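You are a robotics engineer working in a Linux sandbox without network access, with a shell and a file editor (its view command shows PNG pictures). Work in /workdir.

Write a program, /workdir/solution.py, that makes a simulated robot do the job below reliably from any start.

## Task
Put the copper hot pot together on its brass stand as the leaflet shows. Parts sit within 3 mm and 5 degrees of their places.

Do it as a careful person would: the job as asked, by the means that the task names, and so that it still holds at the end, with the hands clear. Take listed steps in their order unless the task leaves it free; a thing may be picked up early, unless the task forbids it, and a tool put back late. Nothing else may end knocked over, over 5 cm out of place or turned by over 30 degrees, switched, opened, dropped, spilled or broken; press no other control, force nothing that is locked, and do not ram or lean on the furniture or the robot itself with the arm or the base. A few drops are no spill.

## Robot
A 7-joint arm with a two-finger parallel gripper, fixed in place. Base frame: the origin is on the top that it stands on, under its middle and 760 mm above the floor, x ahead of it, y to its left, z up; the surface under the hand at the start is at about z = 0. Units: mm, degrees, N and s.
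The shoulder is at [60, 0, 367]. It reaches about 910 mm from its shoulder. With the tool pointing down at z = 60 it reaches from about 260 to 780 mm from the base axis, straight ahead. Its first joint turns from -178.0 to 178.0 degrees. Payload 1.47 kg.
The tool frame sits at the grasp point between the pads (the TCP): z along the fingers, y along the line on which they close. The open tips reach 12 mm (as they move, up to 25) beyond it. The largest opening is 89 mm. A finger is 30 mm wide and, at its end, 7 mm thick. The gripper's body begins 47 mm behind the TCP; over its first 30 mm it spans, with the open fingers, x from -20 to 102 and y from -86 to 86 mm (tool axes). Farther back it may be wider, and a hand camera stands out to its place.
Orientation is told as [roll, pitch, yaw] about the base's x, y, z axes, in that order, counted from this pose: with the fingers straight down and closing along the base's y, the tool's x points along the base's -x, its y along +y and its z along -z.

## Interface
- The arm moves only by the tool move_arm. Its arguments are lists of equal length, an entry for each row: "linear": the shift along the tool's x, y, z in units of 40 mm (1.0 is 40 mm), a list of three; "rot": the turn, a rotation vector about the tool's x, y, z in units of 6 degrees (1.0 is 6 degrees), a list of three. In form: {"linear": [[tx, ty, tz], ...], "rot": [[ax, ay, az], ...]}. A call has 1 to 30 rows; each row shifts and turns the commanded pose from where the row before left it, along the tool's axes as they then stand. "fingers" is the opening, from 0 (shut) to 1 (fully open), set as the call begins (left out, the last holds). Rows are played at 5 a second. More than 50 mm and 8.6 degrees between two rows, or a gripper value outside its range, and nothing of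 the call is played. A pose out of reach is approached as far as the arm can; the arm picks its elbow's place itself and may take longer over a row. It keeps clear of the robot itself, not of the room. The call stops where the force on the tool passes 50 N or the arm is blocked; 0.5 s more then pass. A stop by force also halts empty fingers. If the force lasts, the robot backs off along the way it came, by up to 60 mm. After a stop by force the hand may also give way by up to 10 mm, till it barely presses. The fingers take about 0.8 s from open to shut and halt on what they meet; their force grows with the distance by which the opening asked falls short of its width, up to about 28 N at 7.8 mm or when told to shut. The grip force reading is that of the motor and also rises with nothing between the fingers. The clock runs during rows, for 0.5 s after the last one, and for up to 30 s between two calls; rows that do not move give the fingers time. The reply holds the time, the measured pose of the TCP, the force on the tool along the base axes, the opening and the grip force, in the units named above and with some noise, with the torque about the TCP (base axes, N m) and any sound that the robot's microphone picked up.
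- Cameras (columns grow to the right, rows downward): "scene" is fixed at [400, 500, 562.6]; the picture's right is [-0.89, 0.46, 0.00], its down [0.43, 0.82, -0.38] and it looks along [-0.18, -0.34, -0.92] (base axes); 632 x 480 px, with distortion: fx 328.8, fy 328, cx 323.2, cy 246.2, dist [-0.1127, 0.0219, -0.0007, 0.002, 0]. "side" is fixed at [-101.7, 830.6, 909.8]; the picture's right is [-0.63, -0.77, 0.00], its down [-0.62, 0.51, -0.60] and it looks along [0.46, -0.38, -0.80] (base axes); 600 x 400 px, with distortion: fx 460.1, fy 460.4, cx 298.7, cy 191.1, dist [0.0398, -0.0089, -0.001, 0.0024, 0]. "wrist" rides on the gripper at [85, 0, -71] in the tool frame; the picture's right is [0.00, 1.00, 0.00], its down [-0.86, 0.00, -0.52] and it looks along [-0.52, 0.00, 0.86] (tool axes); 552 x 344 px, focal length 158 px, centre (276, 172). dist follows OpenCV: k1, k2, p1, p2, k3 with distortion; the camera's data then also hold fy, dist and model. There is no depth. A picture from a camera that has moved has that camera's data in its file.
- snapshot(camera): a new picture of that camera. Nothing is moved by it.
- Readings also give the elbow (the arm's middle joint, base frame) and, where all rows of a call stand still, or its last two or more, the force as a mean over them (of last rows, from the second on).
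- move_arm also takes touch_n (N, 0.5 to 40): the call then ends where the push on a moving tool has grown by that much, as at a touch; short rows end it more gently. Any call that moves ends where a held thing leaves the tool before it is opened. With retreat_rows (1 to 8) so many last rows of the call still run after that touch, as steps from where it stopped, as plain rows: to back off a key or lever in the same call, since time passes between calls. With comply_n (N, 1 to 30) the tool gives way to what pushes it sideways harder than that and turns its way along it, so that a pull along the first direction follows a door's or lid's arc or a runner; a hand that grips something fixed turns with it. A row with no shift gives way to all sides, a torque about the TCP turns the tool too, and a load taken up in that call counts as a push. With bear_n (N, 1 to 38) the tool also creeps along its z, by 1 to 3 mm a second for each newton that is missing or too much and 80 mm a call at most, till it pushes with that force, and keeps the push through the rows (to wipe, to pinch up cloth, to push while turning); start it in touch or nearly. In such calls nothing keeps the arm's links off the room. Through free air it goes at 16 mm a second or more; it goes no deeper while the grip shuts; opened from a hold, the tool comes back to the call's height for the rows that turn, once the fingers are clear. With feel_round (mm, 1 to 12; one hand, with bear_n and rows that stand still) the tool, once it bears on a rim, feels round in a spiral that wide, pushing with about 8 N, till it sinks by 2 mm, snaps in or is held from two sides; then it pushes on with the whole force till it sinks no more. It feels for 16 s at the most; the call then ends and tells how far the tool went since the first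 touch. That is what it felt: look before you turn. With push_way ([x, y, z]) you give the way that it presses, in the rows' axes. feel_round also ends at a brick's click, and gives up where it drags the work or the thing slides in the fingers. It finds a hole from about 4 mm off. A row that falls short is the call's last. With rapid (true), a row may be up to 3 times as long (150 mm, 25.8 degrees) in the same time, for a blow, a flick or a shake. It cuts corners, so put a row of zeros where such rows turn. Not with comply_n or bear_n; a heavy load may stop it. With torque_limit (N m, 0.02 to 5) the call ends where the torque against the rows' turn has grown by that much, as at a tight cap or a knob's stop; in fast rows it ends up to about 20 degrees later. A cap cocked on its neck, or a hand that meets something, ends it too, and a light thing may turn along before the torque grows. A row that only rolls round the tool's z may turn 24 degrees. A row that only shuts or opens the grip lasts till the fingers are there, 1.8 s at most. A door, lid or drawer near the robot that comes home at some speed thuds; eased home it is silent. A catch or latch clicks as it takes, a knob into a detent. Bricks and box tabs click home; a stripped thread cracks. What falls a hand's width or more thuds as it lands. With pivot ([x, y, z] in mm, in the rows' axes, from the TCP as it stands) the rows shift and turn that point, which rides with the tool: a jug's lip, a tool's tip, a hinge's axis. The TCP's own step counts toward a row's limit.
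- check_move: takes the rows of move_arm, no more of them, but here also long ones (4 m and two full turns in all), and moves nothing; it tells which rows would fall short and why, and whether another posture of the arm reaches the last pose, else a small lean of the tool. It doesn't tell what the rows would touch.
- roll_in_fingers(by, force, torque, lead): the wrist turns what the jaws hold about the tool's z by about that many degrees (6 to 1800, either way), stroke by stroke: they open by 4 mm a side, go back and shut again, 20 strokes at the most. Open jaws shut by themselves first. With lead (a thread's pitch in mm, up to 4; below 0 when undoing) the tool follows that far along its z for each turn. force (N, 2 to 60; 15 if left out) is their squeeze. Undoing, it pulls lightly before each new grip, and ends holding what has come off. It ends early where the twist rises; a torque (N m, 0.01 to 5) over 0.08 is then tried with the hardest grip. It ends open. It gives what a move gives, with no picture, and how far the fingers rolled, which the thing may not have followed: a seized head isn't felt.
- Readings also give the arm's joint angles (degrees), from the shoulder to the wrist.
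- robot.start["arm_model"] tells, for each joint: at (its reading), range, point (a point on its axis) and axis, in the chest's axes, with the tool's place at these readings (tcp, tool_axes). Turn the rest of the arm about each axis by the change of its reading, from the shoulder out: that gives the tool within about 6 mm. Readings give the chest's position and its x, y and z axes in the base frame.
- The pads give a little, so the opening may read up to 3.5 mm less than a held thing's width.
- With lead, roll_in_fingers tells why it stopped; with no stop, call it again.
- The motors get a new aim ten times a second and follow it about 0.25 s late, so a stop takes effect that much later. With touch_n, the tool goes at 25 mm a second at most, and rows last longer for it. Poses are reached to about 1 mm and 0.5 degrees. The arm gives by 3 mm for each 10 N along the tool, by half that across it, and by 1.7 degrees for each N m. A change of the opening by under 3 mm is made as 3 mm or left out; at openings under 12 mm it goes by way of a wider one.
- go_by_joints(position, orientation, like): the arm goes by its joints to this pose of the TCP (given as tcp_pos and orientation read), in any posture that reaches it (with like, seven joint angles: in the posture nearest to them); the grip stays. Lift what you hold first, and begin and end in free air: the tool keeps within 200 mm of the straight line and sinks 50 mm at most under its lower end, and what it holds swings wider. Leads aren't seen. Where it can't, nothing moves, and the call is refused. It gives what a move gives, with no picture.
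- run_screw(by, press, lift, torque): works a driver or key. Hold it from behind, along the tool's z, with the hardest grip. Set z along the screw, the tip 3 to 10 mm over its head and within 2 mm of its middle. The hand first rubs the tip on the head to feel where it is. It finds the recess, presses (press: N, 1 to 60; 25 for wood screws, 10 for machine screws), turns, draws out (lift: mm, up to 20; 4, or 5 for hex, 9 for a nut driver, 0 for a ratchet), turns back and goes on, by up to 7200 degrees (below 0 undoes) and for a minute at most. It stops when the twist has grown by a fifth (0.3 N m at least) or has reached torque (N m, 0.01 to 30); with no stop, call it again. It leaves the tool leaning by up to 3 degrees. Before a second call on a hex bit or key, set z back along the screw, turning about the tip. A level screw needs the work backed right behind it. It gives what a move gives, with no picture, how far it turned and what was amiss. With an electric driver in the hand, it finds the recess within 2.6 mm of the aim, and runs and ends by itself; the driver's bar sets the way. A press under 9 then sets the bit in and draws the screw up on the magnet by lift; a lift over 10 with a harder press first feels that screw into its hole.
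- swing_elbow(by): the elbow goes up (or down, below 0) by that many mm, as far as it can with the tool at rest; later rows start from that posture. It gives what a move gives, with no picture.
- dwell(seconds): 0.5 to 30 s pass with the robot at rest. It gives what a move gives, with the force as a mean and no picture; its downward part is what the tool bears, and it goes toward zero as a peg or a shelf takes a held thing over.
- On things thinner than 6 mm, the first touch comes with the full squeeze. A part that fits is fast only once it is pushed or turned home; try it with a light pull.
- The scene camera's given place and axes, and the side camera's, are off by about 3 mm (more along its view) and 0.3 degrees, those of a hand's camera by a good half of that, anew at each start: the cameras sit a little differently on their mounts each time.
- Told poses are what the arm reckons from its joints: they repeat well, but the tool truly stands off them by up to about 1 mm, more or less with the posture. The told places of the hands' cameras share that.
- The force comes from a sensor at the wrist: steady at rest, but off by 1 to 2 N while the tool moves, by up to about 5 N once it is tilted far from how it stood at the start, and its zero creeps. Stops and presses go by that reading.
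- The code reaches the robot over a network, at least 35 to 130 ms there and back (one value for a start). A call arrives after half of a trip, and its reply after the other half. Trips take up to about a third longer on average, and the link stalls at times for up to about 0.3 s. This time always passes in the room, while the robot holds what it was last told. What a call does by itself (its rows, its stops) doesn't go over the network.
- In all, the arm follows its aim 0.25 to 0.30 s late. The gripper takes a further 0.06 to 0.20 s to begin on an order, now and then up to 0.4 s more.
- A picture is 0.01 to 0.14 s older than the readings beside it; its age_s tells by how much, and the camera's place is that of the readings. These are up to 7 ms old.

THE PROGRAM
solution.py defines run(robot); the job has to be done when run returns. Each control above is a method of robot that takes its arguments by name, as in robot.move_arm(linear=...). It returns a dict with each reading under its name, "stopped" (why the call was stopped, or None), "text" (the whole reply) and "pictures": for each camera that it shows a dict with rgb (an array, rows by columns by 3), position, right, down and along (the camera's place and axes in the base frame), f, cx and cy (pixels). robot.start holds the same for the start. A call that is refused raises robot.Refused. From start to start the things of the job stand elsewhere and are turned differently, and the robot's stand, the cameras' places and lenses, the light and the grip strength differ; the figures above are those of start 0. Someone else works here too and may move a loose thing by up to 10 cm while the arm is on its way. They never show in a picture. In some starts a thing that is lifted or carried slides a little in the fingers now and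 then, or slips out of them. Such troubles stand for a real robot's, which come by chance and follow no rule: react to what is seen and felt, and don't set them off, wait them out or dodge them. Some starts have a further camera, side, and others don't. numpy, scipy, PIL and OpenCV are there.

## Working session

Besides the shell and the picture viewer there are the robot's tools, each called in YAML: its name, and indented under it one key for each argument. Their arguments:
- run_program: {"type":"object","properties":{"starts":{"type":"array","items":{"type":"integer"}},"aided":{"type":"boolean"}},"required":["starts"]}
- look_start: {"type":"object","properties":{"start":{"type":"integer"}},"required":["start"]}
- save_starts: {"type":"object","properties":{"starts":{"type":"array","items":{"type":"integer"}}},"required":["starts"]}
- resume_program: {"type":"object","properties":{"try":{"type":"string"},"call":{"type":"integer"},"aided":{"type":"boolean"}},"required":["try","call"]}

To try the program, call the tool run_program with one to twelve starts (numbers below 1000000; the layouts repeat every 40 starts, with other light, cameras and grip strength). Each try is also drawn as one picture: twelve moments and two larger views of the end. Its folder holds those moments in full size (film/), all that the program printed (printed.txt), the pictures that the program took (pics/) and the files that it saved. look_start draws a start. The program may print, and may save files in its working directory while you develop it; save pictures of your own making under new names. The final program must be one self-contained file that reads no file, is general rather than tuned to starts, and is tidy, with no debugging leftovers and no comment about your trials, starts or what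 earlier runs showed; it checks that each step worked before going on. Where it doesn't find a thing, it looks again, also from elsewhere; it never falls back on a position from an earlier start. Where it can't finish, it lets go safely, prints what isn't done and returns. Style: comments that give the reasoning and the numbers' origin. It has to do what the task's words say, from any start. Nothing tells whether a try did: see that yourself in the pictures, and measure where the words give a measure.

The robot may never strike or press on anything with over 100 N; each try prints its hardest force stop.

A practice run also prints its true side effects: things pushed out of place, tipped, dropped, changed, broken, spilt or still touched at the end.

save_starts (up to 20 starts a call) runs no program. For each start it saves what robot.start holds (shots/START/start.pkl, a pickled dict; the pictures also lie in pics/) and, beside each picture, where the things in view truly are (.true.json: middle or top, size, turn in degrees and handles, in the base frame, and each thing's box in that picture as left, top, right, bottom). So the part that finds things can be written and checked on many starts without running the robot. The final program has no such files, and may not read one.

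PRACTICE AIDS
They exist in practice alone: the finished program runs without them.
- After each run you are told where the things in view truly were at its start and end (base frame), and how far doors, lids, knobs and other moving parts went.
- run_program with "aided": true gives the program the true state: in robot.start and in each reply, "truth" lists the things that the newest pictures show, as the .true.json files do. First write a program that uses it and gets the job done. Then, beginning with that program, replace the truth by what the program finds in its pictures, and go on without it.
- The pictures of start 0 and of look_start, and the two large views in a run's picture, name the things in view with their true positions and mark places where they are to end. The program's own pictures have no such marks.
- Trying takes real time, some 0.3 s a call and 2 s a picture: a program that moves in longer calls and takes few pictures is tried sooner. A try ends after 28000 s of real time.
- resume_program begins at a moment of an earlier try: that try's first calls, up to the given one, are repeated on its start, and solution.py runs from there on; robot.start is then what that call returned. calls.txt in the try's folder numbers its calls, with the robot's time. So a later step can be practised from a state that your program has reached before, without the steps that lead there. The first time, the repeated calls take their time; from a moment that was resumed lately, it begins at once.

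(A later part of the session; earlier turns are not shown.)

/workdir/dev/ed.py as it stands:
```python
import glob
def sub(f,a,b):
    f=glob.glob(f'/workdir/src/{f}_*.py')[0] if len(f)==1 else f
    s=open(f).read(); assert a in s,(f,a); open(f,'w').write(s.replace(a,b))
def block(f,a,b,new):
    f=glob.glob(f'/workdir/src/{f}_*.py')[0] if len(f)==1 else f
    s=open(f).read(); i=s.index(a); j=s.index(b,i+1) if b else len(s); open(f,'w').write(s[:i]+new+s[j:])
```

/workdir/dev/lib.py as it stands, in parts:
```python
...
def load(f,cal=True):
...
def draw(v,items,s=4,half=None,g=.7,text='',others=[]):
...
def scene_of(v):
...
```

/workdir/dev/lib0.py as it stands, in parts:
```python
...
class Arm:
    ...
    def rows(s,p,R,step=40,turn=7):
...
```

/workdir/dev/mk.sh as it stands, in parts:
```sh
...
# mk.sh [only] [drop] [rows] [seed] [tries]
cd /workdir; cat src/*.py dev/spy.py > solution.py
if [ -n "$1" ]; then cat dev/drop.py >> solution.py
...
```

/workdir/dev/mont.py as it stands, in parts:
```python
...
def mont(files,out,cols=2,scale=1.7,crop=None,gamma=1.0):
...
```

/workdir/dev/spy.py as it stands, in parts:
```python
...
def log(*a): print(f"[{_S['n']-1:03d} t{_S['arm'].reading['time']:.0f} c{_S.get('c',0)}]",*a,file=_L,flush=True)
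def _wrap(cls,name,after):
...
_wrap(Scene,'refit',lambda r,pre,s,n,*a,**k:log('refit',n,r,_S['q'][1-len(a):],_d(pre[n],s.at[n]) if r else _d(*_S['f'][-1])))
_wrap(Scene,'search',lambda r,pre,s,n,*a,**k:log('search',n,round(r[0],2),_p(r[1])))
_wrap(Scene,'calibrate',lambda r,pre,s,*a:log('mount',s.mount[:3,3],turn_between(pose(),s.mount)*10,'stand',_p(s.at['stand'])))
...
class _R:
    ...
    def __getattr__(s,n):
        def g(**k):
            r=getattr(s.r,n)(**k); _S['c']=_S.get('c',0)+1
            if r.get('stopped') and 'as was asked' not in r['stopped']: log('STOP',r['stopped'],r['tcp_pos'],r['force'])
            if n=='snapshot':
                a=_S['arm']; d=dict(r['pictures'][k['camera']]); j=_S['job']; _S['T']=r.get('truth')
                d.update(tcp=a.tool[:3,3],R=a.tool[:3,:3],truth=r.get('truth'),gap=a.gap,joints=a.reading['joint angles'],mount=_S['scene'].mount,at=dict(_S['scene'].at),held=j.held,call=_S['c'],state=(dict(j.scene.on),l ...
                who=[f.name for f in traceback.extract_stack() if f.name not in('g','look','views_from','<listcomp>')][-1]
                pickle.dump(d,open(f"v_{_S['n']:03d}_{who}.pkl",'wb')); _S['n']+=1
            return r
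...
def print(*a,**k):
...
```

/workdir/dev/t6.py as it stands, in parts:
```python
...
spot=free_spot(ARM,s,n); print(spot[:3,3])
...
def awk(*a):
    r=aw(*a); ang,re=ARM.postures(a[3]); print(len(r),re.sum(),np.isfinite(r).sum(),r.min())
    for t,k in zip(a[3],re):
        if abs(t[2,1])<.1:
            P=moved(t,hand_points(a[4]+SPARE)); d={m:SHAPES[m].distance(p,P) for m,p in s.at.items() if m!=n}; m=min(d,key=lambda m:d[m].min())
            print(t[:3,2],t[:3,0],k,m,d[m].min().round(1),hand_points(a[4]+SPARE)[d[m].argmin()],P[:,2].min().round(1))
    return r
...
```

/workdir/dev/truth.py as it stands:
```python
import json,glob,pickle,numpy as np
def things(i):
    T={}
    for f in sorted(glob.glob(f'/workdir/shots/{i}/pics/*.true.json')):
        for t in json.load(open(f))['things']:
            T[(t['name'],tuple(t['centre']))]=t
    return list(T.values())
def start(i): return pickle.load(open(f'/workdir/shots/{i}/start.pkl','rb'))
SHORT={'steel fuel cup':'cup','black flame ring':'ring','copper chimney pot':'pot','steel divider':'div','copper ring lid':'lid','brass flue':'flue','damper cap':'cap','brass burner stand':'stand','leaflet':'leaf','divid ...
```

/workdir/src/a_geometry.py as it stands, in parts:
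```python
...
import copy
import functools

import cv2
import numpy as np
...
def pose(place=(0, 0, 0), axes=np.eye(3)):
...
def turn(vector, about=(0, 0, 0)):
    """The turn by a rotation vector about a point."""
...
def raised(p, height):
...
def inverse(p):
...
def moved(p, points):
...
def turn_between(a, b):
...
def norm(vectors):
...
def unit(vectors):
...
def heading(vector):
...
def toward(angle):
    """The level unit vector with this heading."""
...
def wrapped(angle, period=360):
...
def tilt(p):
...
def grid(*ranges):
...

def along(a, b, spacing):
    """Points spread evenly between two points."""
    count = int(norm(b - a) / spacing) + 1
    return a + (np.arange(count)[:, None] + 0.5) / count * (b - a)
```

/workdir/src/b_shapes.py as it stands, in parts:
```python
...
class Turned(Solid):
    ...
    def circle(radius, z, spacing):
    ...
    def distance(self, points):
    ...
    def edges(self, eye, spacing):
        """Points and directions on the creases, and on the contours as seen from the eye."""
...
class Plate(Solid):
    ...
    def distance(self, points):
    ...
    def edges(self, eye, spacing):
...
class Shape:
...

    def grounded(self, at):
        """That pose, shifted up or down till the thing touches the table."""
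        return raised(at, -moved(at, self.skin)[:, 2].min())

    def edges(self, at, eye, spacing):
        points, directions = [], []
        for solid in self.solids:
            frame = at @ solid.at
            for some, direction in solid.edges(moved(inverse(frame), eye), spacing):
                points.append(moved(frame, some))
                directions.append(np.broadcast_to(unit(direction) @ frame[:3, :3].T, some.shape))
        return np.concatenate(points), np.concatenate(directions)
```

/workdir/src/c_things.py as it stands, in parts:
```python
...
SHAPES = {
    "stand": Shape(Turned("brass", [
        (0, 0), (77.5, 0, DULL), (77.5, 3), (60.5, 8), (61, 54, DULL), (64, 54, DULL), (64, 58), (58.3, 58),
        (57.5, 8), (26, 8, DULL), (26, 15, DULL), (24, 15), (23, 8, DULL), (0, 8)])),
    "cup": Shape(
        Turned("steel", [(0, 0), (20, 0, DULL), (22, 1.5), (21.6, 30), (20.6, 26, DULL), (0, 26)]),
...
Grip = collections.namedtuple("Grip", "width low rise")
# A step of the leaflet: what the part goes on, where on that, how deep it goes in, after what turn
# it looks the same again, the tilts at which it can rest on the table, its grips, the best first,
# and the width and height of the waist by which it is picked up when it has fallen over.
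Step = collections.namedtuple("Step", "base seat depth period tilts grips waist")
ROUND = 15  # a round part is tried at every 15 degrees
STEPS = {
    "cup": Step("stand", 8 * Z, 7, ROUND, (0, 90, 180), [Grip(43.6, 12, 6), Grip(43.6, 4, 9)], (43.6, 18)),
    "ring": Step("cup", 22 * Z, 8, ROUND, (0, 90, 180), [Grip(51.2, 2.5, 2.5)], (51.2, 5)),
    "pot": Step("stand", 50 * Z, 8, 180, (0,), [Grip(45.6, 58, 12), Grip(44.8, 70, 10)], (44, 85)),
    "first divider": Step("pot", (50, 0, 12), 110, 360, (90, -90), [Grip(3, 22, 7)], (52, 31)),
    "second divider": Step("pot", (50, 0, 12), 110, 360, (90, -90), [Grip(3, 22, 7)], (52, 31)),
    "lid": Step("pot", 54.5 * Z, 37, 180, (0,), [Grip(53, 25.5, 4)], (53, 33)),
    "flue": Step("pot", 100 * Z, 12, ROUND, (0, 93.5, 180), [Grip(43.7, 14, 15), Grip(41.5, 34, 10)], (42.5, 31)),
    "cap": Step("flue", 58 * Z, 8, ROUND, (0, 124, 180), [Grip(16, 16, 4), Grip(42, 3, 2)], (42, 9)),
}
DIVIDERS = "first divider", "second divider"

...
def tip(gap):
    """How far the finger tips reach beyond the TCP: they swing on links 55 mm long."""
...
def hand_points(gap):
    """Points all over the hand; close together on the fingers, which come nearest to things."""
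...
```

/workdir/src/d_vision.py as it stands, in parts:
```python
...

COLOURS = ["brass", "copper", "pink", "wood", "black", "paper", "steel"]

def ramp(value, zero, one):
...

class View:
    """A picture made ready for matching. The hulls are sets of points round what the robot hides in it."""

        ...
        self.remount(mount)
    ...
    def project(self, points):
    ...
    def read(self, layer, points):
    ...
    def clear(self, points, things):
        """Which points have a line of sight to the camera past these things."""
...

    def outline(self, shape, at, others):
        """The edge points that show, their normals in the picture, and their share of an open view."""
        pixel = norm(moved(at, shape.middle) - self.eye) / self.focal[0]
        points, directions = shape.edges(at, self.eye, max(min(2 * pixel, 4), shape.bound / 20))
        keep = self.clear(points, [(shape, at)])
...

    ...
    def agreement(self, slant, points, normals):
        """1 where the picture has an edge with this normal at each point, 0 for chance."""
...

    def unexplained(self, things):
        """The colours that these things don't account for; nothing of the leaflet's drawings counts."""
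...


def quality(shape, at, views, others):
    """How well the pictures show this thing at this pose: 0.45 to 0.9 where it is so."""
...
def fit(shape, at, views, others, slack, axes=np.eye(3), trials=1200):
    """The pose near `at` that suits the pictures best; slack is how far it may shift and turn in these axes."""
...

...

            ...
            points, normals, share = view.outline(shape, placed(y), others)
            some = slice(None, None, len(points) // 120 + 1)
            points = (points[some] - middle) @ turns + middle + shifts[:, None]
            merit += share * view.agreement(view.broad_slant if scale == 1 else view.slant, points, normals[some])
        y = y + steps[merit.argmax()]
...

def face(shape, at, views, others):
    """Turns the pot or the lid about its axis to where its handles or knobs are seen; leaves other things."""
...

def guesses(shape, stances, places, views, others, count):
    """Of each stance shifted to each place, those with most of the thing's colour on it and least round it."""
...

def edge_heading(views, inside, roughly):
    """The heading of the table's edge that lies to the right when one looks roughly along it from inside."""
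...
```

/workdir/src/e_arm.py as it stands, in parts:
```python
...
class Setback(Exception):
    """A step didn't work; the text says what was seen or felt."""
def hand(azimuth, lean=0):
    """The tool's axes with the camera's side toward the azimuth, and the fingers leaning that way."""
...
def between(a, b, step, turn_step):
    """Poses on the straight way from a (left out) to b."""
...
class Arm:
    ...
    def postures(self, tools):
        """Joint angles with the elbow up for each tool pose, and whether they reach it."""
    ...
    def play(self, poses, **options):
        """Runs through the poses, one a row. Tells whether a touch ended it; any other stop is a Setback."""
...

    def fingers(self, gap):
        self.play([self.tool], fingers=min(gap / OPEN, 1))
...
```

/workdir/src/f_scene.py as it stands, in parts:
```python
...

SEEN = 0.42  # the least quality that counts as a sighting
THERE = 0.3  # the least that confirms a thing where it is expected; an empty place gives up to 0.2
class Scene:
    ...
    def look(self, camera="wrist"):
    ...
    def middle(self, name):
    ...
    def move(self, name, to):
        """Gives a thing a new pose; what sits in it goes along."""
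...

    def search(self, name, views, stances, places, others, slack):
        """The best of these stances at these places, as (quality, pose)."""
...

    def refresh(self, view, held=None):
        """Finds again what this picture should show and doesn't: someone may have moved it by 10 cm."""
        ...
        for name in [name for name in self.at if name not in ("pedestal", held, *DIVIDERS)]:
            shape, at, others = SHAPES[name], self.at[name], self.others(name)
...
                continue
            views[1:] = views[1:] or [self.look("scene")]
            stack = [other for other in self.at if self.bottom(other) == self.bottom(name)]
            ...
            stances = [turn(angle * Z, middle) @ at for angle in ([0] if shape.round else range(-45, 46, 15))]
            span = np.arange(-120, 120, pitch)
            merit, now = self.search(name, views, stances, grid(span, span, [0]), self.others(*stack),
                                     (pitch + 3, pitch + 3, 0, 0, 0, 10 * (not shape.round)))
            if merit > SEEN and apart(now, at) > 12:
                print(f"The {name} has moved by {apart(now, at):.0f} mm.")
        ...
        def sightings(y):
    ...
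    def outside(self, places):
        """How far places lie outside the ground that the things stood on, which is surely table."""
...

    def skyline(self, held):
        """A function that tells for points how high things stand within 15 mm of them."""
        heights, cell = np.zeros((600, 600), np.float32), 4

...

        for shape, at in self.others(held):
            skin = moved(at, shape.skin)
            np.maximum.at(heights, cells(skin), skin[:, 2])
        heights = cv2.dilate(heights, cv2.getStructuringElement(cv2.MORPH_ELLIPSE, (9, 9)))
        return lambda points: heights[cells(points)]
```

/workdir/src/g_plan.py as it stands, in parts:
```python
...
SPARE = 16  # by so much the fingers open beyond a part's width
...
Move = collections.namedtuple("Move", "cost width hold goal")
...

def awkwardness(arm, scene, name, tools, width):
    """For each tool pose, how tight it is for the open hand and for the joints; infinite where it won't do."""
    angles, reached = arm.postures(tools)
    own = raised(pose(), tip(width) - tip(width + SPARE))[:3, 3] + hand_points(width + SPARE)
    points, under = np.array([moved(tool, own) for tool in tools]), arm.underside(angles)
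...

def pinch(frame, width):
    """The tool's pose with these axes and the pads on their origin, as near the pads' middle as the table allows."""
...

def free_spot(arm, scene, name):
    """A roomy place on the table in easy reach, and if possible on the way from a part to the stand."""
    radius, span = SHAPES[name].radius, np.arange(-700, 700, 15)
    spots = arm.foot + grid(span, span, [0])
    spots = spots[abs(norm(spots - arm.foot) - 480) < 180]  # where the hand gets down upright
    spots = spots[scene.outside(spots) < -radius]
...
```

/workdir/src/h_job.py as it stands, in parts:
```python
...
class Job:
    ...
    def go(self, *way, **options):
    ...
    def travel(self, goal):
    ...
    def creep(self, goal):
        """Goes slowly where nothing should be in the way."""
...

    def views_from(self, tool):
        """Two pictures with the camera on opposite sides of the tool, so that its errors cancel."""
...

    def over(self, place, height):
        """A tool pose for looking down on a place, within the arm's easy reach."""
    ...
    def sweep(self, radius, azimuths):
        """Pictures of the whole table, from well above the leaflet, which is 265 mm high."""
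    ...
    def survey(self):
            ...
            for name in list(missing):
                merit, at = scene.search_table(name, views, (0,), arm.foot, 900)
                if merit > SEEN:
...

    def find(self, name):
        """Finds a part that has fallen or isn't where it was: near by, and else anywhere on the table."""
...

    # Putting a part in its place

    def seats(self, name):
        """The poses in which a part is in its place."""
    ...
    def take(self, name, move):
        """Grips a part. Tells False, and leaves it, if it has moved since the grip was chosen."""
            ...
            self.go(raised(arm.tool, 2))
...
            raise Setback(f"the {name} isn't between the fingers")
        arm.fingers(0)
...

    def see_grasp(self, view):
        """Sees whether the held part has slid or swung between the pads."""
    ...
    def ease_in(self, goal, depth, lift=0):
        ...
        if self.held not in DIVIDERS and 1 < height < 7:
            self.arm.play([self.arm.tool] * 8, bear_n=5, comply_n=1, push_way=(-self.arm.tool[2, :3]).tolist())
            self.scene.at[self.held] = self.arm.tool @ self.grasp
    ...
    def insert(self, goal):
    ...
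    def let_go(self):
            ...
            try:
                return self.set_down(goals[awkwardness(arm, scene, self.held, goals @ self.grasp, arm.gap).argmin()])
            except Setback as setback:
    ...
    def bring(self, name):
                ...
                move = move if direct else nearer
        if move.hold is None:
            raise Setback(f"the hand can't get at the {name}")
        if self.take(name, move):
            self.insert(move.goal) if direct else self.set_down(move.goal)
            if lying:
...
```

```bash
cd /workdir && cat > /tmp/e.py <<'E'
import sys; sys.path.insert(0,'dev')
from ed import *
sub('d','''    def unexplained(self, things):''','''    def other_edges(self, things):
        """The broad slant of the edges that these things don't account for."""
        keep = self.open.astype(np.uint8)
        for shape, at in things:
            for pixel in self.project(self.outline(shape, at, things, 2)[0]).round().astype(int):
                cv2.circle(keep, pixel, 1, 0, -1)
        return cv2.GaussianBlur(self.slant * cv2.erode(keep, None)[..., None], (0, 0), 1.5)

    def other_colours(self, things):''')
sub('d','''    def outline(self, shape, at, others):''','''    def outline(self, shape, at, others, spacing=None):''')
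sub('d','''self.eye, max(min(2 * pixel, 4), shape.bound / 20))''','''self.eye, spacing or max(min(2 * pixel, 4), shape.bound / 20))''')
block('d','def guesses(','def edge_heading(','''def peaks(merit, shape, stances, places, count):
    """The best few poses of a table of merits by place and stance, none close to a better one."""
    best = []
    while len(best) < count and merit.max(initial=0) > 0.1:
        i, j = np.unravel_index(merit.argmax(), merit.shape)
        best.append(pose(places[i]) @ stances[j])
        alike = [norm(turn_between(stance, stances[j])) < 40 for stance in stances]
        merit[np.ix_(norm(places - places[i]) < 0.4 * shape.bound, alike)] = 0
    return best


def guess_by_colour(shape, stances, places, views, others):
    """Of each stance shifted to each place, those with most of the thing's colour on it and least round it."""
    skin, colours = shape.skin[shape.sample], shape.colours[shape.sample]
    colour = next(solid.colour for solid in shape.solids if solid.colour != "steel")
    skin = skin[colours == colour][:50]
    layers = [(view, view.other_colours(others)[..., COLOURS.index(colour)]) for view in views]
    middles = places + moved(stances[0], skin.mean(0))
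    places = places[sum(view.read(cv2.blur(layer, (15, 15)), middles) for view, layer in layers) > 0.15]
    merit = np.zeros((len(places), len(stances)))
    for j, stance in enumerate(stances):
        for sign, points in (1, skin), (-1, 1.7 * skin - 0.7 * skin.mean(0)):
            points = places[:, None] + moved(stance, points)
            merit[:, j] += sign * sum(view.read(layer, points).mean(-1) for view, layer in layers)
    return peaks(merit, shape, stances, places, 5)


def guess_by_edges(shape, stances, places, views, others):
    """Of each stance shifted to each place, those whose outline lies best on edges. Slow, but it needs no colour."""
    merit = np.zeros((len(places), len(stances)))
    tiles = (places - places.min(0)) // (3 * shape.bound)  # within a tile the thing looks much the same
    for view in views:
        slant, shown = view.other_edges(others), view.clear(places + moved(stances[0], shape.middle), others)
        for tile in np.unique(tiles[shown], axis=0):
            within = shown & (tiles == tile).all(1)
            centre = places[within].mean(0)
            for j, stance in enumerate(stances):
                points, normals, share = view.outline(shape.body, pose(centre) @ stance, [])
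                some = slice(None, None, len(points) // 50 + 1)
                merit[within, j] += share * view.agreement(slant, points[some] + places[within, None] - centre, normals[some])
    return peaks(merit, shape, stances, places, 10)


''')
block('b','''    def grounded(''','''    def edges(self, at, eye''','''    def grounded(self, at):
        """The thing turned as in that pose, on the table with its middle over the origin."""
        return pose(-np.r_[moved(at, self.middle)[:2], moved(at, self.skin)[:, 2].min()]) @ at

    def stances(self, tilts, pitch=15):
        """The grounded poses at these tilts, at every heading that makes a difference."""
        return [self.grounded(turn(angle * Z) @ turn(slant * X)) for slant in tilts
                for angle in ([0] if self.body.round and slant % 180 == 0 else range(0, 360, pitch))]

''')
sub('c','(90, -90)','(0, 90, -90)')
block('f','    def search(','    def refresh(','''    def best_fit(self, name, views, guesses, others, slack):
        """The best that can be made of these guesses, as (quality, pose)."""
        shape, found = SHAPES[name], [(0, None)]
        for at in guesses:
            at = face(shape, fit(shape, at, views, others, slack), views, others)
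            at = fit(shape, at, views, others, slack)
            found.append((quality(shape, at, views, others), at))
            if found[-1][0] > SURE:
                break
        return max(found, key=lambda entry: entry[0])

    def search_table(self, name, views, slant, centre, reach):
        """Seeks a thing that rests on the table at this tilt."""
        shape, others, pitch = SHAPES[name], self.others(name), SHAPES[name].bound / 8
        guesses = guess_by_colour(shape, shape.stances([slant]), square(centre, reach, pitch), views, others)
        return self.best_fit(name, views, guesses, others, (1.5 * pitch + 2, 1.5 * pitch + 2, 0, 0, 0, 10))

    def search_fallen(self, name, views, centre, askew):
        """Seeks a part on the table or on other things near by; if askew, up to 35 degrees from how it can rest."""
        shape, others = SHAPES[name], self.others(name)
        stances, places = shape.stances(STEPS[name].tilts, 10), square(centre, 90 if askew else 130, 3)
        if askew:
            leans = np.random.default_rng(0).uniform(-35, 35, (500, 3)) * (1, 1, 0)
            stances = [shape.grounded(turn(lean) @ stance) for lean, stance in zip(leans, itertools.cycle(stances))]
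        tops = self.skyline(name, "leaflet", within=0)(places)
        guesses = guess_by_edges(shape, stances, np.r_[places, (places + np.outer(tops, Z))[tops > 0]], views, others)
        return self.best_fit(name, views, guesses, others, (4, 4, 6, 10, 10, 10) if askew else (4, 4, 1, 0, 0, 8))

''')
sub('f','''            span = np.arange(-120, 120, pitch)
            merit, now = self.search(name, views, stances, grid(span, span, [0]), self.others(*stack),
                                     (pitch + 3, pitch + 3, 0, 0, 0, 10 * (not shape.round)))
''','''            guesses = guess_by_colour(shape, stances, square((0, 0), 120, pitch), views, self.others(*stack))
            slack = pitch + 3, pitch + 3, 0, 0, 0, 10 * (not shape.round)
            merit, now = self.best_fit(name, views, guesses, self.others(*stack), slack)
''')
sub('f','''SEEN = 0.42''','''SURE = 0.65  # a quality that no false match comes near
SEEN = 0.42''')
sub('f','''the least quality that counts''','''the least that counts''')
block('f','    def skyline(','        heights, cell','''    def skyline(self, *without, within=16):
        """A function that tells for points how high things stand within so many mm of them."""
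''')
sub('f','self.others(held):\n            skin','self.others(*without):\n            skin')
sub('f','cv2.MORPH_ELLIPSE, (9, 9))','cv2.MORPH_ELLIPSE, (2 * within // cell + 1,) * 2)')
sub('a','import functools\n','import functools\nimport itertools\n')
sub('a','''def along(''','''def square(centre, reach, pitch):
    """Places on the table round a centre."""
    span = np.arange(-reach, reach, pitch)
    return grid(span + centre[0], span + centre[1], [0])


def along(''')
sub('g','''    radius, span = SHAPES[name].radius, np.arange(-700, 700, 15)
    spots = arm.foot + grid(span, span, [0])
''','''    radius, spots = SHAPES[name].radius, square(arm.foot, 700, 15)
''')
sub('h','views, (0,), arm.foot','views, 0, arm.foot')
block('h','    def views_from(','    def over(','''    def views_from(self, tool, rolls=(-85, 85)):
        """Pictures with the camera on opposite sides of the tool, so that its errors cancel."""
        roll, views = self.arm.postures([tool])[0][0, 6], []
        limit = 155 - max(rolls)  # keeps the last joint off its stops
        for angle in sorted(np.clip(wrapped(roll, 180), -limit, limit) - roll + np.array(rolls), key=abs, reverse=True):
            self.travel(tool @ turn(angle * Z))
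            views.append(self.scene.look())
        return views

''')
block('h','    def find(','    # Putting a part','''    def sightings(self, name):
        """Lists of (quality, pose) for a lost part, each from a wider or slower search than the last."""
        scene, shape, tilts = self.scene, SHAPES[name], () if name in DIVIDERS else STEPS[name].tilts
        last = scene.middle(name)
        views = self.views_from(self.over(last, last[2] + shape.bound + 70), (-135, -45, 45, 135))
        scene.refresh(views[-1], name)
        found = [scene.search_table(name, views, slant, last, 300) for slant in tilts]
        for at in [scene.at[name]] + self.seats(name):  # where it is expected, less is enough
            merit, at = scene.best_fit(name, views, [at], scene.others(name), (1.5, 1.5, 0.5, 0, 0, 1.5))
            found.append((merit + SEEN - THERE, at))
        yield found
        for askew in False, True:
            yield [scene.search_fallen(name, views, last, askew)]
        self.travel(self.over(scene.middle("stand"), 380))
        views = self.sweep(480, range(-70, 100, 40))
        yield [scene.search_table(name, views, slant, last, 900) for slant in tilts]

    def find(self, name):
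        """Finds a part that has fallen or isn't where it was."""
        scene, found = self.scene, []
        skin = moved(scene.at[name], SHAPES[name].skin)
        scene.at[name] = raised(scene.at[name], min((scene.skyline(name, within=0)(skin) - skin[:, 2]).max(), 0))
        for enough, more in zip((SURE, SURE, SEEN, SEEN), self.sightings(name)):
            found += more
            merit, at = max(found, key=lambda entry: entry[0])
            if merit > enough:
                scene.at[name] = at
                return
        raise Setback(f"the {name} is nowhere to be seen")

''')
sub('h','''        if not lying and quality(shape, scene.at[name], [scene.look()], scene.others(name)) < THERE:
''','''        if scene.missing(name, scene.look()):
''')
sub('f','''    def refresh(''','''    def missing(self, name, view):
        """Whether a picture should show a thing and doesn't."""
        shape, at, others = SHAPES[name], self.at[name], self.others(name)
        return view.outline(shape, at, others)[2] > 0.45 and quality(shape, at, [view], others) < THERE

    def refresh(''')
sub('f','''            shape, at, others = SHAPES[name], self.at[name], self.others(name)
            if view.outline(shape, at, others)[2] < 0.5 or quality(shape, at, [view], others) > THERE:
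                continue
''','''            if not self.missing(name, view):
                continue
            shape, at = SHAPES[name], self.at[name]
''')
sub('dev/spy.py',"_wrap(Scene,'search',","_wrap(Scene,'best_fit',")
sub('dev/spy.py',"not in('g',","not in('g','h',")
E
python /tmp/e.py
cat > dev/t7.py <<'E'
# offline test of the search for fallen parts: t7.py run key nviews
from lib import *
import re
ims=[]
for L in sorted(glob.glob(f'runs/{sys.argv[1]}/log.txt')):
    for m in re.finditer(r'\[(\d+) .*INJECT ([a-z ]+) \d',open(L).read()):
        n=m[2]
        if sys.argv[2] not in n: continue
        vs=[load(L[:-7]+f'v_{int(m[1])+k+1:03d}') for k in range(int(sys.argv[3]))]; v=vs[0]; s,j=scene_of(v)
        if n=='second divider' and s.at['first divider'][2,3]>70: s.at['first divider']=prev
        c=s.middle(n); print(L[5:-8],n,[(t['centre'],t['tilt'],t['yaw']) for k,t in v.T.items() if sys.argv[2] in k])
        for askew in False,True:
            t=time.time(); q,at=s.search_fallen(n,vs,c,askew); print('   ',round(q,2),moved(at,SHAPES[n].middle).round(),round(tilt(at)),round(heading(at[:,0])),round(time.time()-t),'s')
            if not askew or q>q0: prev=at
            q0=q
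            if q>SURE: break
E
python dev/t7.py '022*' div 2
```

```text
022_start15 first divider [([240.0, 590.0, 21.0], 0, -7.0), ([151.0, 574.0, 27.0], 0, 174.0)]
    0.53 [241. 588.  21.] 0 172 10 s
    0.77 [326. 663.   9.] 20 175 20 s
022_start15 second divider [([240.0, 590.0, 21.0], 0, -7.0), ([267.0, 552.0, 2.0], 90, -11.0)]
    0.53 [161. 569.  20.] 0 173 10 s
    0.68 [236. 592.  25.] 48 158 21 s
022_start16 first divider [([494.0, -284.0, 2.0], 90, -69.0), ([527.0, -223.0, 27.0], 0, 54.0)]
    0.46 [ 569. -244.   39.] 0 56 10 s
    0.6 [ 568. -248.   13.] 33 53 19 s
022_start16 second divider [([494.0, -284.0, 2.0], 90, -69.0), ([507.0, -231.0, 39.0], 0, 59.0)]
    0.5 [ 522. -218.   39.] 0 45 9 s
    0.63 [ 518. -226.   19.] 36 41 19 s
022_start20 first divider [([645.0, 99.0, 70.0], 81, -130.0), ([625.0, 268.0, 27.0], 0, 111.0)]
    0.68 [669. 148.  91.] 0 112 8 s
022_start20 second divider [([645.0, 99.0, 70.0], 81, -130.0), ([588.0, 243.0, 2.0], 90, 114.0)]
    0.68 [587. 244.   2.] 90 114 8 s
022_start23 first divider [([574.0, 73.0, 83.0], 0, -52.0), ([476.0, 229.0, 27.0], 0, 122.0)]
    0.68 [577.  74.  82.] 0 -46 8 s
022_start23 second divider [([574.0, 72.0, 83.0], 0, -52.0), ([479.0, 133.0, 2.0], 90, -68.0)]
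    0.67 [480. 134.   1.] 90 -68 9 s
```

```bash
cd /workdir && cat > /tmp/a.py <<'E'
import sys; sys.path.insert(0,'dev')
from lib import *
def steel(rgb):
    red, green, blue = cv2.split(np.log(cv2.GaussianBlur(rgb.astype(np.float32), (0, 0), 1) + 12))
    white=np.minimum(red,blue)
    around=cv2.resize(ndimage.median_filter(white[::6, ::6], 15), white.shape[::-1])
    a,b=red-green,green-blue
    return np.dstack([ramp(white-around,0.03,0.2),ramp(a,-.25,-.15)*ramp(a,.25,.1)*ramp(b,.08,0)*ramp(red-np.median(red),0,.3),0*a])
ims=[]
for r,i,k in [('022_start15',21,0),('022_start15',22,0),('022_start16',21,0),('022_start16',33,1),('022_start20',20,0),('022_start20',21,0),('022_start20',33,1),('022_start23',20,0),('019_start13',39,0),('019_start13',34,0),('020_start16',35,0),('020_start22',36,0),('020_start25',30,0),('020_start25',32,0),('020_start19',35,0)]:
    v=load(f'runs/{r}/v_{i:03d}'); t=v.T[DIVIDERS[k]]; c=tuple(np.round(v.project(np.array(t['centre']))*2.4)+.5)
    ims.append(cv2.getRectSubPix(draw(v,[],2.4),(230,230),c)); v.rgb=steel(v.rgb)*255
    ims.append(cv2.getRectSubPix(draw(v,[],2.4,g=1),(230,230),c))
mont(ims,'/tmp/m.png',6,1)
E
python /tmp/a.py
```

```text
(no output)
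```

View /tmp/m.png

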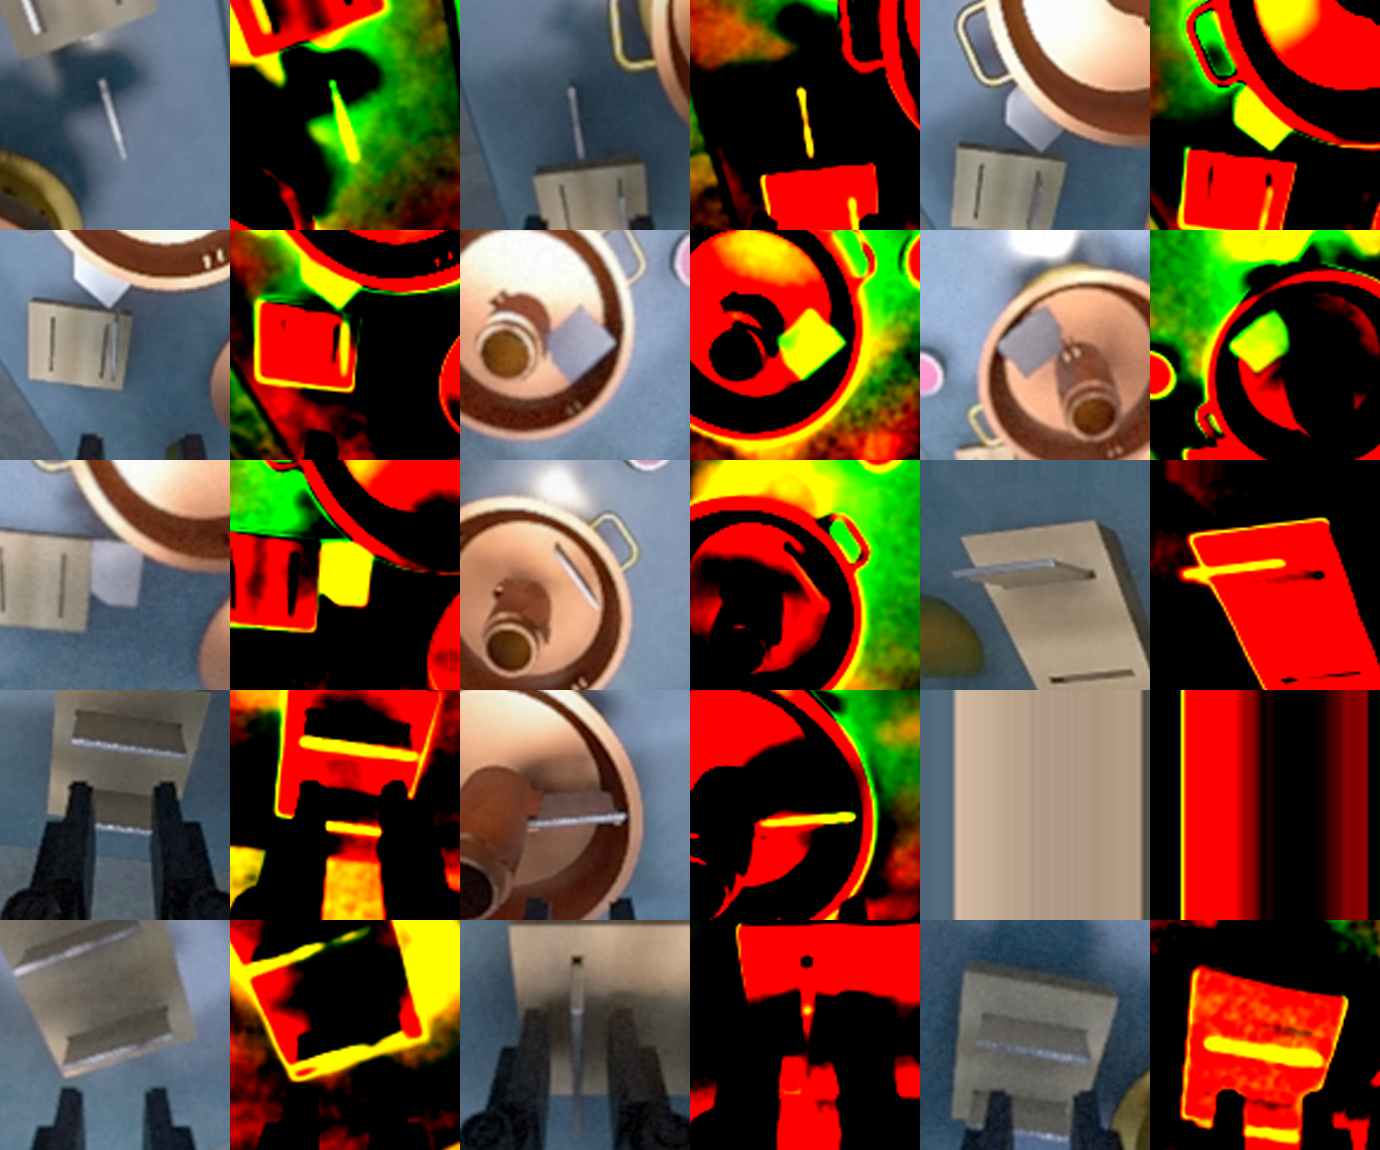

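```bash
cd /workdir && cat > /tmp/e.py <<'E'
import sys; sys.path.insert(0,'dev')
from ed import *
block('d','''    def other_edges(''','''    def other_colours(''','''    def other_edges(self, things):
        """The broad slant of the edges that these things don't account for."""
        known = np.zeros_like(self.slant)
        for shape, at in things:
            points, normals, _ = self.outline(shape, at, things, 2)
            for pixel, (x, y) in zip(self.project(points).round().astype(int), normals):
                cv2.circle(known, pixel, 2, (x * x - y * y, 2 * x * y), -1)
        return cv2.GaussianBlur(self.slant * ((self.slant * known).sum(2, keepdims=True) < 0.5), (0, 0), 1.5)

''')
block('d','COLOURS = ','class View','''COLOURS = ["brass", "copper", "pink", "wood", "black", "paper", "steel", "glint"]


def ramp(value, zero, one):
    return np.clip((value - zero) / (one - zero), 0, 1)


def surroundings(layer):
    return cv2.resize(ndimage.median_filter(layer[::6, ::6], 15), layer.shape[::-1])


def likeness(rgb):
    """How much each pixel looks like each of the COLOURS, by ratios that shade doesn't change.

    The bounds lie between the clusters that the materials form under all the lights.
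    """
    red, green, blue = cv2.split(np.log(cv2.GaussianBlur(rgb, (0, 0), 1) + 12))
    a, b, bright, white = red - green, green - blue, red - np.median(red), np.minimum(red, blue)
    # Black iron has nearly the table's hue, so it is told by being less green than the table round it.
    table = surroundings(np.where(b > -0.05, -0.35, a))
    pink = ramp(a, 0.05, 0.2) * ramp(b, -0.05, -0.15)
    grey = ramp(a, -0.25, -0.15) * ramp(a, 0.15, 0.08) * ramp(b, 0.1, 0.03)
    return np.dstack([
        ramp(b - a, 0.1, 0.25) * ramp(b, -0.1, 0.05),
        ramp(a - b, 0, 0.08) * ramp(a, 0.03, 0.18) * ramp(b, -0.15, -0.03),
        pink,
        ramp(abs(b - a - 0.06), 0.2, 0.1) * ramp(b, -0.05, 0.03) * ramp(a, 0.3, 0.23),
        ramp(a - table, 0.03, 0.12) * ramp(b, 0.1, 0) * ramp(a, 0.3, 0.15) * ramp(bright, 0.6, 0.3),
        grey * ramp(bright, 0.3, 0.6),
        1 - 2 * pink,  # steel mirrors any colour, but is never mistaken for the fuel
        (grey * ramp(bright, 0, 0.3) + ramp(white - surroundings(white), 0.03, 0.2)) / 2])  # steel that faces up


''')
block('d','def guess_by_edges(','def edge_heading(','''def guess_by_edges(shape, stances, places, views, others):
    """Of each stance shifted to each place, those that lie best on edges and have the thing's colour on top. Slow."""
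    merit, colour = np.zeros((len(places), len(stances))), COLOURS.index(shape.solids[0].colour.replace("steel", "glint"))
    tiles = (places - places.min(0)) // (3 * shape.bound)  # within a tile the thing looks much the same
    tops = [few(shape.top(stance), 12) for stance in stances]
    for view in views:
        slant, shown = view.other_edges(others), view.clear(places + shape.bound * Z, others)
        for tile in np.unique(tiles[shown], axis=0):
            within = shown & (tiles == tile).all(1)
            centre, some = places[within].mean(0), places[within, None]
            for j, stance in enumerate(stances):
                points, normals, share = view.outline(shape.body, pose(centre) @ stance, [])
                merit[within, j] += (share * view.agreement(slant, few(points, 50) - centre + some, few(normals, 50))
                                     * (0.5 + view.read(view.colours[..., colour], tops[j] + some).mean(1)))
    return peaks(merit, shape, stances, places, 10)


''')
sub('d','''            some = slice(None, None, len(points) // 120 + 1)
            points = (points[some] - middle) @ turns + middle + shifts[:, None]
            merit += share * view.agreement(view.broad_slant if scale == 1 else view.slant, points, normals[some])''','''            points = (few(points, 120) - middle) @ turns + middle + shifts[:, None]
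            merit += share * view.agreement(view.broad_slant if scale == 1 else view.slant, points, few(normals, 120))''')
sub('a','''def along(''','''def few(rows, most):
    return rows[::len(rows) // most + 1]


def along(''')
sub('b','''    def stances(''','''    def top(self, at):
        """The points of the skin that face up."""
        skin = moved(at, self.skin[self.sample])
        return skin[self.distance(at, skin + 3 * Z) > 1.5]

    def stances(''')
# waists
block('c','# A step of the leaflet:','DIVIDERS = ','''# A step of the leaflet: what the part goes on, where on that, how deep it goes in, after what turn
# it looks the same again, the tilts at which it can rest on the table, its grips, the best first,
# and the width and height of the waist by which it is picked up when it has fallen over.
Step = collections.namedtuple("Step", "base seat depth period tilts grips waist")
ROUND = 15  # a round part is tried at every 15 degrees
STEPS = {
    "cup": Step("stand", 8 * Z, 7, ROUND, (0, 90, 180), [Grip(43.6, 12, 6), Grip(43.6, 4, 9)], (43.6, 18)),
    "ring": Step("cup", 22 * Z, 8, ROUND, (0, 90, 180), [Grip(51.2, 2.5, 2.5)], (51.2, 5)),
    "pot": Step("stand", 50 * Z, 8, 180, (0,), [Grip(45.6, 58, 12), Grip(44.8, 70, 10)], (44, 85)),
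    "first divider": Step("pot", (50, 0, 12), 110, 360, (0, 90, -90), [Grip(3, 22, 7)], (52, 31)),
    "second divider": Step("pot", (50, 0, 12), 110, 360, (0, 90, -90), [Grip(3, 22, 7)], (52, 31)),
    "lid": Step("pot", 54.5 * Z, 37, 180, (0,), [Grip(53, 25.5, 4)], (53, 33)),
    "flue": Step("pot", 100 * Z, 12, ROUND, (0, 93.5, 180), [Grip(43.7, 14, 15), Grip(41.5, 34, 10)], (42.5, 31)),
    "cap": Step("flue", 58 * Z, 8, ROUND, (0, 124, 180), [Grip(16, 16, 4), Grip(42, 3, 2)], (42, 9)),
}
''')
block('g','def pinch(','def free_spot(','''def pinch(frame, width, floor):
    """The tool's pose with these axes and the pads on their origin, as near the pads' middle as the floor allows."""
    corner = np.array([-16 * np.sign(round(frame[2, 0], 2)), 0, tip(width)])  # the lowest one
    inward = np.array([0, 0, tip(width) - 8]) - corner
    return frame @ pose(-corner - inward * min((frame[2, 3] - floor - 1.6) / (frame[2, :3] @ inward), 1))


def righting_move(arm, scene, name, spot):
    """How to stand up a part that has fallen over: the hand leans one way to take it, and the other to set it down.

    Where that is too far a turn, a round part is left at 75 degrees: from there the ring and the cap
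    tip upright, and the cup and the flue settle on their sides. Where the hand has no room to lean,
    the part is first moved as it lies, if need be held by its ends.
    """
    shape, at, (across, height) = SHAPES[name], scene.at[name], STEPS[name].waist
    waists = [pose(height * Z) @ turn(spin * Z) for spin in ((90, 270) if name in DIVIDERS else range(0, 360, ROUND))]
    ends = [pose(shape.middle) @ turn(angle * X) for angle in (90, -90)]
    floor = max(moved(at, shape.skin)[:, 2].min(), 0)

    def costs(tools, width):  # steep leans, and fingers that don't close level, are the least sure
        return awkwardness(arm, scene, name, tools, width) + 30 * tools[:, 2, 0] ** 4 + 60 * abs(tools[:, 2, 1])

    best = Move(np.inf, None, None, None)
    for width, frames, slants in (across, waists, [0]), (across, waists, [75, -75]), (across, waists, []), (shape.height, ends, []):
        if best.hold is not None or (len(slants) == 2 and tilt(at) < 110):
            continue
        for frame in [frame for frame in frames if abs((at @ frame)[2, 1]) < 0.4]:
            stances = [turn(slant * Y) @ inverse(frame) for slant in slants] or [at]
            goals = spot @ [shape.grounded(turn(angle * Z) @ s) for s in stances for angle in range(0, 360, ROUND)]
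            tools = [at @ frame @ hand(0, lean) for lean in range(0, 360, 15)]
            tools = np.array([pinch(tool, width, floor) for tool in tools if tilt(tool) > 110])
            for tool, cost in zip(tools, costs(tools, width)):
                if cost < best.cost:  # a part that is left lying is best taken again with its top toward the arm
                    totals = cost + costs(goals @ inverse(at) @ tool, width) + 8 * goals[:, :3, 2] @ unit(spot[:3, 3]) + 8
                    if totals.min() < best.cost:
                        best = Move(totals.min(), width, inverse(at) @ tool, goals[totals.argmin()])
    return best


def dragging_move(arm, scene, name):
    """How to draw a part into the open with the shut fingers set on top of it, where they can't get round it."""
    shape, at, middle = SHAPES[name], scene.at[name], scene.middle(name)
    shifts = toward(np.arange(0, 360, 10))[:, None] * np.arange(0, 91, 6)[:, None]
    points = moved(at, shape.skin[shape.sample]) + 2 * Z + shifts[:, :, None]
    rooms = np.min([other.distance(there, points, 50).min(2) for other, there in scene.others(name)], 0)
    free = np.minimum.accumulate(rooms, 1) > min(rooms[0, 0], 0) - 1
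    free &= scene.outside(middle + shifts.reshape(-1, 3)).reshape(free.shape) < 20
    merits = np.where(free, rooms + 0.02 * norm(shifts), -np.inf)[:, 3:]
    top = shape.top(at)
    touch = top[(norm((top - middle)[:, :2]) - 0.3 * top[:, 2]).argmin()]
    tools = [pose(touch) @ hand(angle, lean) for angle in range(0, 360, ROUND) for lean in (0, 15, 30, 45, -15, -30)]
    tools = np.array([pinch(tool, 0, touch[2] - 1.6) for tool in tools])
    taking = awkwardness(arm, scene, name, tools, 0, 0) + 20 * abs(tools[:, 2, 0])
    for i in np.argsort(-merits.max(1))[:np.isfinite(merits.max(1)).sum()]:
        shift = shifts[i, merits[i].argmax() + 3]
        cost = taking + sum(awkwardness(arm, scene, name, pose(share * shift) @ tools, 0, 0) for share in (0.33, 0.67, 1))
        if cost.min() < np.inf:
            return Move(cost.min(), 0, inverse(at) @ tools[cost.argmin()], pose(shift) @ at)
    raise Setback(f"the hand can't get at the {name}")


''')
sub('g','def awkwardness(arm, scene, name, tools, width):','def awkwardness(arm, scene, name, tools, width, spare=SPARE):')
sub('g','own = raised(pose(), tip(width) - tip(width + SPARE))[:3, 3] + hand_points(width + SPARE)','own = (tip(width) - tip(width + spare)) * Z + hand_points(width + spare)')
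sub('h','''        if move.hold is None:
            raise Setback(f"the hand can't get at the {name}")
        if self.take(name, move):''','''        if move.hold is None:
            self.drag(name, dragging_move(arm, scene, name))
            self.find(name)
        elif self.take(name, move):''')
sub('h','''    def see_grasp(''','''    def drag(self, name, move):
        arm, tool = self.arm, self.scene.at[name] @ move.hold
        arm.fingers(0)
        self.travel(raised(tool, 40))
        self.creep(raised(tool, 8))
        self.go(raised(tool, -8), step=1, touch_n=3)
        arm.press(between(arm.tool, move.goal @ inverse(self.scene.at[name]) @ arm.tool, 3, 5), 6)
        self.go(raised(arm.tool, 30), step=8)
        self.scene.at[name] = move.goal

    def see_grasp(''')
sub('h','''self.arm.play([self.arm.tool] * 8, bear_n=5, comply_n=1, push_way=(-self.arm.tool[2, :3]).tolist())''','''self.arm.press([], 5, comply_n=1)''')
sub('e','''    def fingers(''','''    def press(self, poses, force, **options):
        """Pushes straight down, at first at rest so that the force builds up, and then through the poses."""
        poses = [self.tool] * 8 + few(poses[::-1], 21)[::-1]  # one call, as the next would undo its creep
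        self.play(poses, bear_n=force, push_way=(-self.tool[2, :3]).tolist(), **options)

    def fingers(''')
sub('h','goals @ self.grasp, arm.gap)','goals @ inverse(self.grasp), round(arm.gap))')
E
python /tmp/e.py
cat >> dev/spy.py <<'E'
_wrap(globals(),'dragging_move',lambda r,pre,arm,s,n:log('drag',n,round(r.cost,1),180-tilt(s.at[n]@r.hold).round(),(r.goal-s.at[n])[:3,3]))
E
python dev/t7.py '022*' div 2; sed -i 's/^    for t,k in zip(a\[3\],re):/    for t,k in ():/' dev/t6.py; python dev/t6.py runs/022_start15/v_053 | tail -3;  python dev/t6.py runs/022_start20/v_046 | tail -3
```

```text
022_start15 first divider [([240.0, 590.0, 21.0], 0, -7.0), ([151.0, 574.0, 27.0], 0, 174.0)]
    0.53 [247. 586.  20.] 0 169 10 s
    0.73 [291. 666.  11.] 20 -6 21 s
022_start15 second divider [([240.0, 590.0, 21.0], 0, -7.0), ([267.0, 552.0, 2.0], 90, -11.0)]
    0.7 [266. 552.   2.] 90 -11 10 s
022_start16 first divider [([494.0, -284.0, 2.0], 90, -69.0), ([527.0, -223.0, 27.0], 0, 54.0)]
    0.81 [ 494. -284.    3.] 90 -69 10 s
022_start16 second divider [([494.0, -284.0, 2.0], 90, -69.0), ([507.0, -231.0, 39.0], 0, 59.0)]
    0.64 [ 507. -224.   39.] 0 -111 11 s
    0.66 [ 517. -225.   23.] 41 47 19 s
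022_start20 first divider [([645.0, 99.0, 70.0], 81, -130.0), ([625.0, 268.0, 27.0], 0, 111.0)]
    0.61 [646.  98.  64.] 90 -127 9 s
    0.75 [646.  38.  29.] 24 -171 19 s
022_start20 second divider [([645.0, 99.0, 70.0], 81, -130.0), ([588.0, 243.0, 2.0], 90, 114.0)]
    0.67 [587. 244.   2.] 90 114 9 s
022_start23 first divider [([574.0, 73.0, 83.0], 0, -52.0), ([476.0, 229.0, 27.0], 0, 122.0)]
    0.69 [577.  74.  82.] 0 -46 8 s
022_start23 second divider [([574.0, 72.0, 83.0], 0, -52.0), ([479.0, 133.0, 2.0], 90, -68.0)]
    0.67 [480. 134.   1.] 90 -68 9 s
9 9 0 inf
9 7 0 inf
inf 0.24191784858703613
9 9 0 inf
9 9 0 inf
inf 0.3696136474609375
```

```bash
cd /workdir && sed -i 's/^    for t,k in ():/    for t,k in zip(a[3],re):/; s/if abs(t\[2,1\])<.1:/if abs(t[2,1])<.1 and t[2,2]<-.8:/' dev/t6.py; python dev/t6.py runs/022_start15/v_053 | tail -13;  python dev/t6.py runs/022_start20/v_046 | grep -v "^9"
```

```text
9 9 0 inf
[-0.1   0.49 -0.86] [ 0.06 -0.86 -0.5 ] True leaflet -1.5 [  37.  -13. -150.] 7.2
[-0.09  0.25 -0.96] [ 0.09 -0.96 -0.26] True leaflet -0.7 [  74.67  -10.   -121.5 ] 10.8
[-0.06 -0.01 -1.  ] [ 0.1  -0.99 -0.  ] True leaflet -1.4 [ 112.  -15. -108.] 14.8
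[-0.03 -0.26 -0.96] [ 0.12 -0.96  0.26] True pot 6.5 [-55.  13. -80.] 10.8
[-0.   -0.5  -0.86] [ 0.12 -0.86  0.5 ] True pot -0.7 [ -55.  -13. -115.] 7.2
9 7 0 inf
[-0.06 -0.01 -1.  ] [-0.1   0.99  0.  ] True pot -0.9 [112.  15. -66.] 14.8
[-0.09  0.25 -0.96] [-0.09  0.96  0.26] True leaflet 0.4 [-55. -52. -80.] 10.8
[-0.1   0.49 -0.86] [-0.06  0.86  0.5 ] True leaflet -1.4 [ -40.   50. -150.] 7.2
[-0.   -0.5  -0.86] [-0.12  0.86 -0.5 ] True pot -1.9 [112.  -15.  -97.5] 7.2
[-0.03 -0.26 -0.96] [-0.12  0.96 -0.26] True pot -0.7 [ 86.67  15.   -97.5 ] 10.8
inf 0.2815372943878174
[440.  65.   0.]
[-0.44 -0.05 -0.89] [ 0.89  0.11 -0.45] True pot -1.2 [ -9.    59.31 -47.56] 9.0
[-0.2  -0.02 -0.98] [ 0.97  0.12 -0.2 ] True pot -1.4 [  9.    58.85 -74.09] 12.5
[ 0.06  0.01 -1.  ] [0.99 0.12 0.06] True pot -1.0 [  9.    62.83 -35.56] 14.6
[ 0.31  0.04 -0.95] [0.94 0.12 0.32] True second divider -1.2 [ 74.   15.  -76.5] 10.8
[ 0.55  0.07 -0.83] [0.83 0.1  0.55] True pot -1.0 [  9.    74.4  -47.56] 7.6
[ 0.55  0.07 -0.83] [-0.83 -0.1  -0.55] True pot -1.0 [ -9.   -74.4  -47.56] 7.6
[ 0.31  0.04 -0.95] [-0.94 -0.12 -0.32] True pot -1.1 [  4.5  -74.8  -63.48] 10.8
[ 0.06  0.01 -1.  ] [-0.99 -0.12 -0.06] True second divider -1.3 [-55. -39. -80.] 14.6
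[-0.2  -0.02 -0.98] [-0.97 -0.12  0.2 ] False pot -1.4 [ -9.   -58.85 -74.09] 12.5
[-0.44 -0.05 -0.89] [-0.89 -0.11  0.45] False pot -1.2 [  9.   -59.31 -47.56] 9.0
[-0.44 -0.05 -0.89] [ 0.89  0.11 -0.45] True pot -1.2 [ -9.    59.31 -47.56] 9.0
[-0.2  -0.02 -0.98] [ 0.97  0.12 -0.2 ] True pot -1.4 [  9.    58.85 -74.09] 12.5
[ 0.06  0.01 -1.  ] [0.99 0.12 0.06] True pot -1.0 [  9.    62.83 -35.56] 14.6
[ 0.31  0.04 -0.95] [0.94 0.12 0.32] True second divider -1.2 [ 74.   15.  -76.5] 10.8
[ 0.55  0.07 -0.83] [0.83 0.1  0.55] True pot -1.0 [  9.    74.4  -47.56] 7.6
[ 0.55  0.07 -0.83] [-0.83 -0.1  -0.55] True pot -1.0 [ -9.   -74.4  -47.56] 7.6
[ 0.31  0.04 -0.95] [-0.94 -0.12 -0.32] True pot -1.1 [  4.5  -74.8  -63.48] 10.8
[ 0.06  0.01 -1.  ] [-0.99 -0.12 -0.06] True second divider -1.3 [-55. -39. -80.] 14.6
[-0.2  -0.02 -0.98] [-0.97 -0.12  0.2 ] False pot -1.4 [ -9.   -58.85 -74.09] 12.5
[-0.44 -0.05 -0.89] [-0.89 -0.11  0.45] False pot -1.2 [  9.   -59.31 -47.56] 9.0
[ 0.11 -0.49 -0.86] [-0.08  0.86 -0.5 ] True rack -6.5 [16.   48.   15.03] 7.2
[ 0.09 -0.25 -0.96] [-0.1   0.96 -0.26] True rack -3.0 [16.   48.   15.03] 10.8
[ 0.06  0.01 -1.  ] [-0.12  0.99 -0.  ] True second divider -0.6 [ -4.5   43.29 -74.56] 14.8
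[ 0.03  0.26 -0.96] [-0.13  0.96  0.26] True second divider -1.4 [   8.81   52.   -103.33] 10.8
[-0.01  0.5  -0.86] [-0.14  0.86  0.5 ] True pot -2.3 [ -55.     13.   -138.33] 7.2
[ 0.06  0.01 -1.  ] [ 0.12 -0.99  0.  ] True second divider -1.5 [  21.57  -52.   -103.33] 14.8
[ 0.09 -0.25 -0.96] [ 0.1  -0.96  0.26] True rack -3.0 [-16.   -48.    15.03] 10.8
[ 0.11 -0.49 -0.86] [ 0.08 -0.86  0.5 ] True rack -6.5 [-16.   -48.    15.03] 7.2
[-0.01  0.5  -0.86] [ 0.14 -0.86 -0.5 ] True pot -1.9 [  60.  -10. -135.] 7.2
[ 0.03  0.26 -0.96] [ 0.13 -0.96 -0.26] True pot -1.6 [ 112.   -5. -108.] 10.8
inf 0.4265913963317871
```

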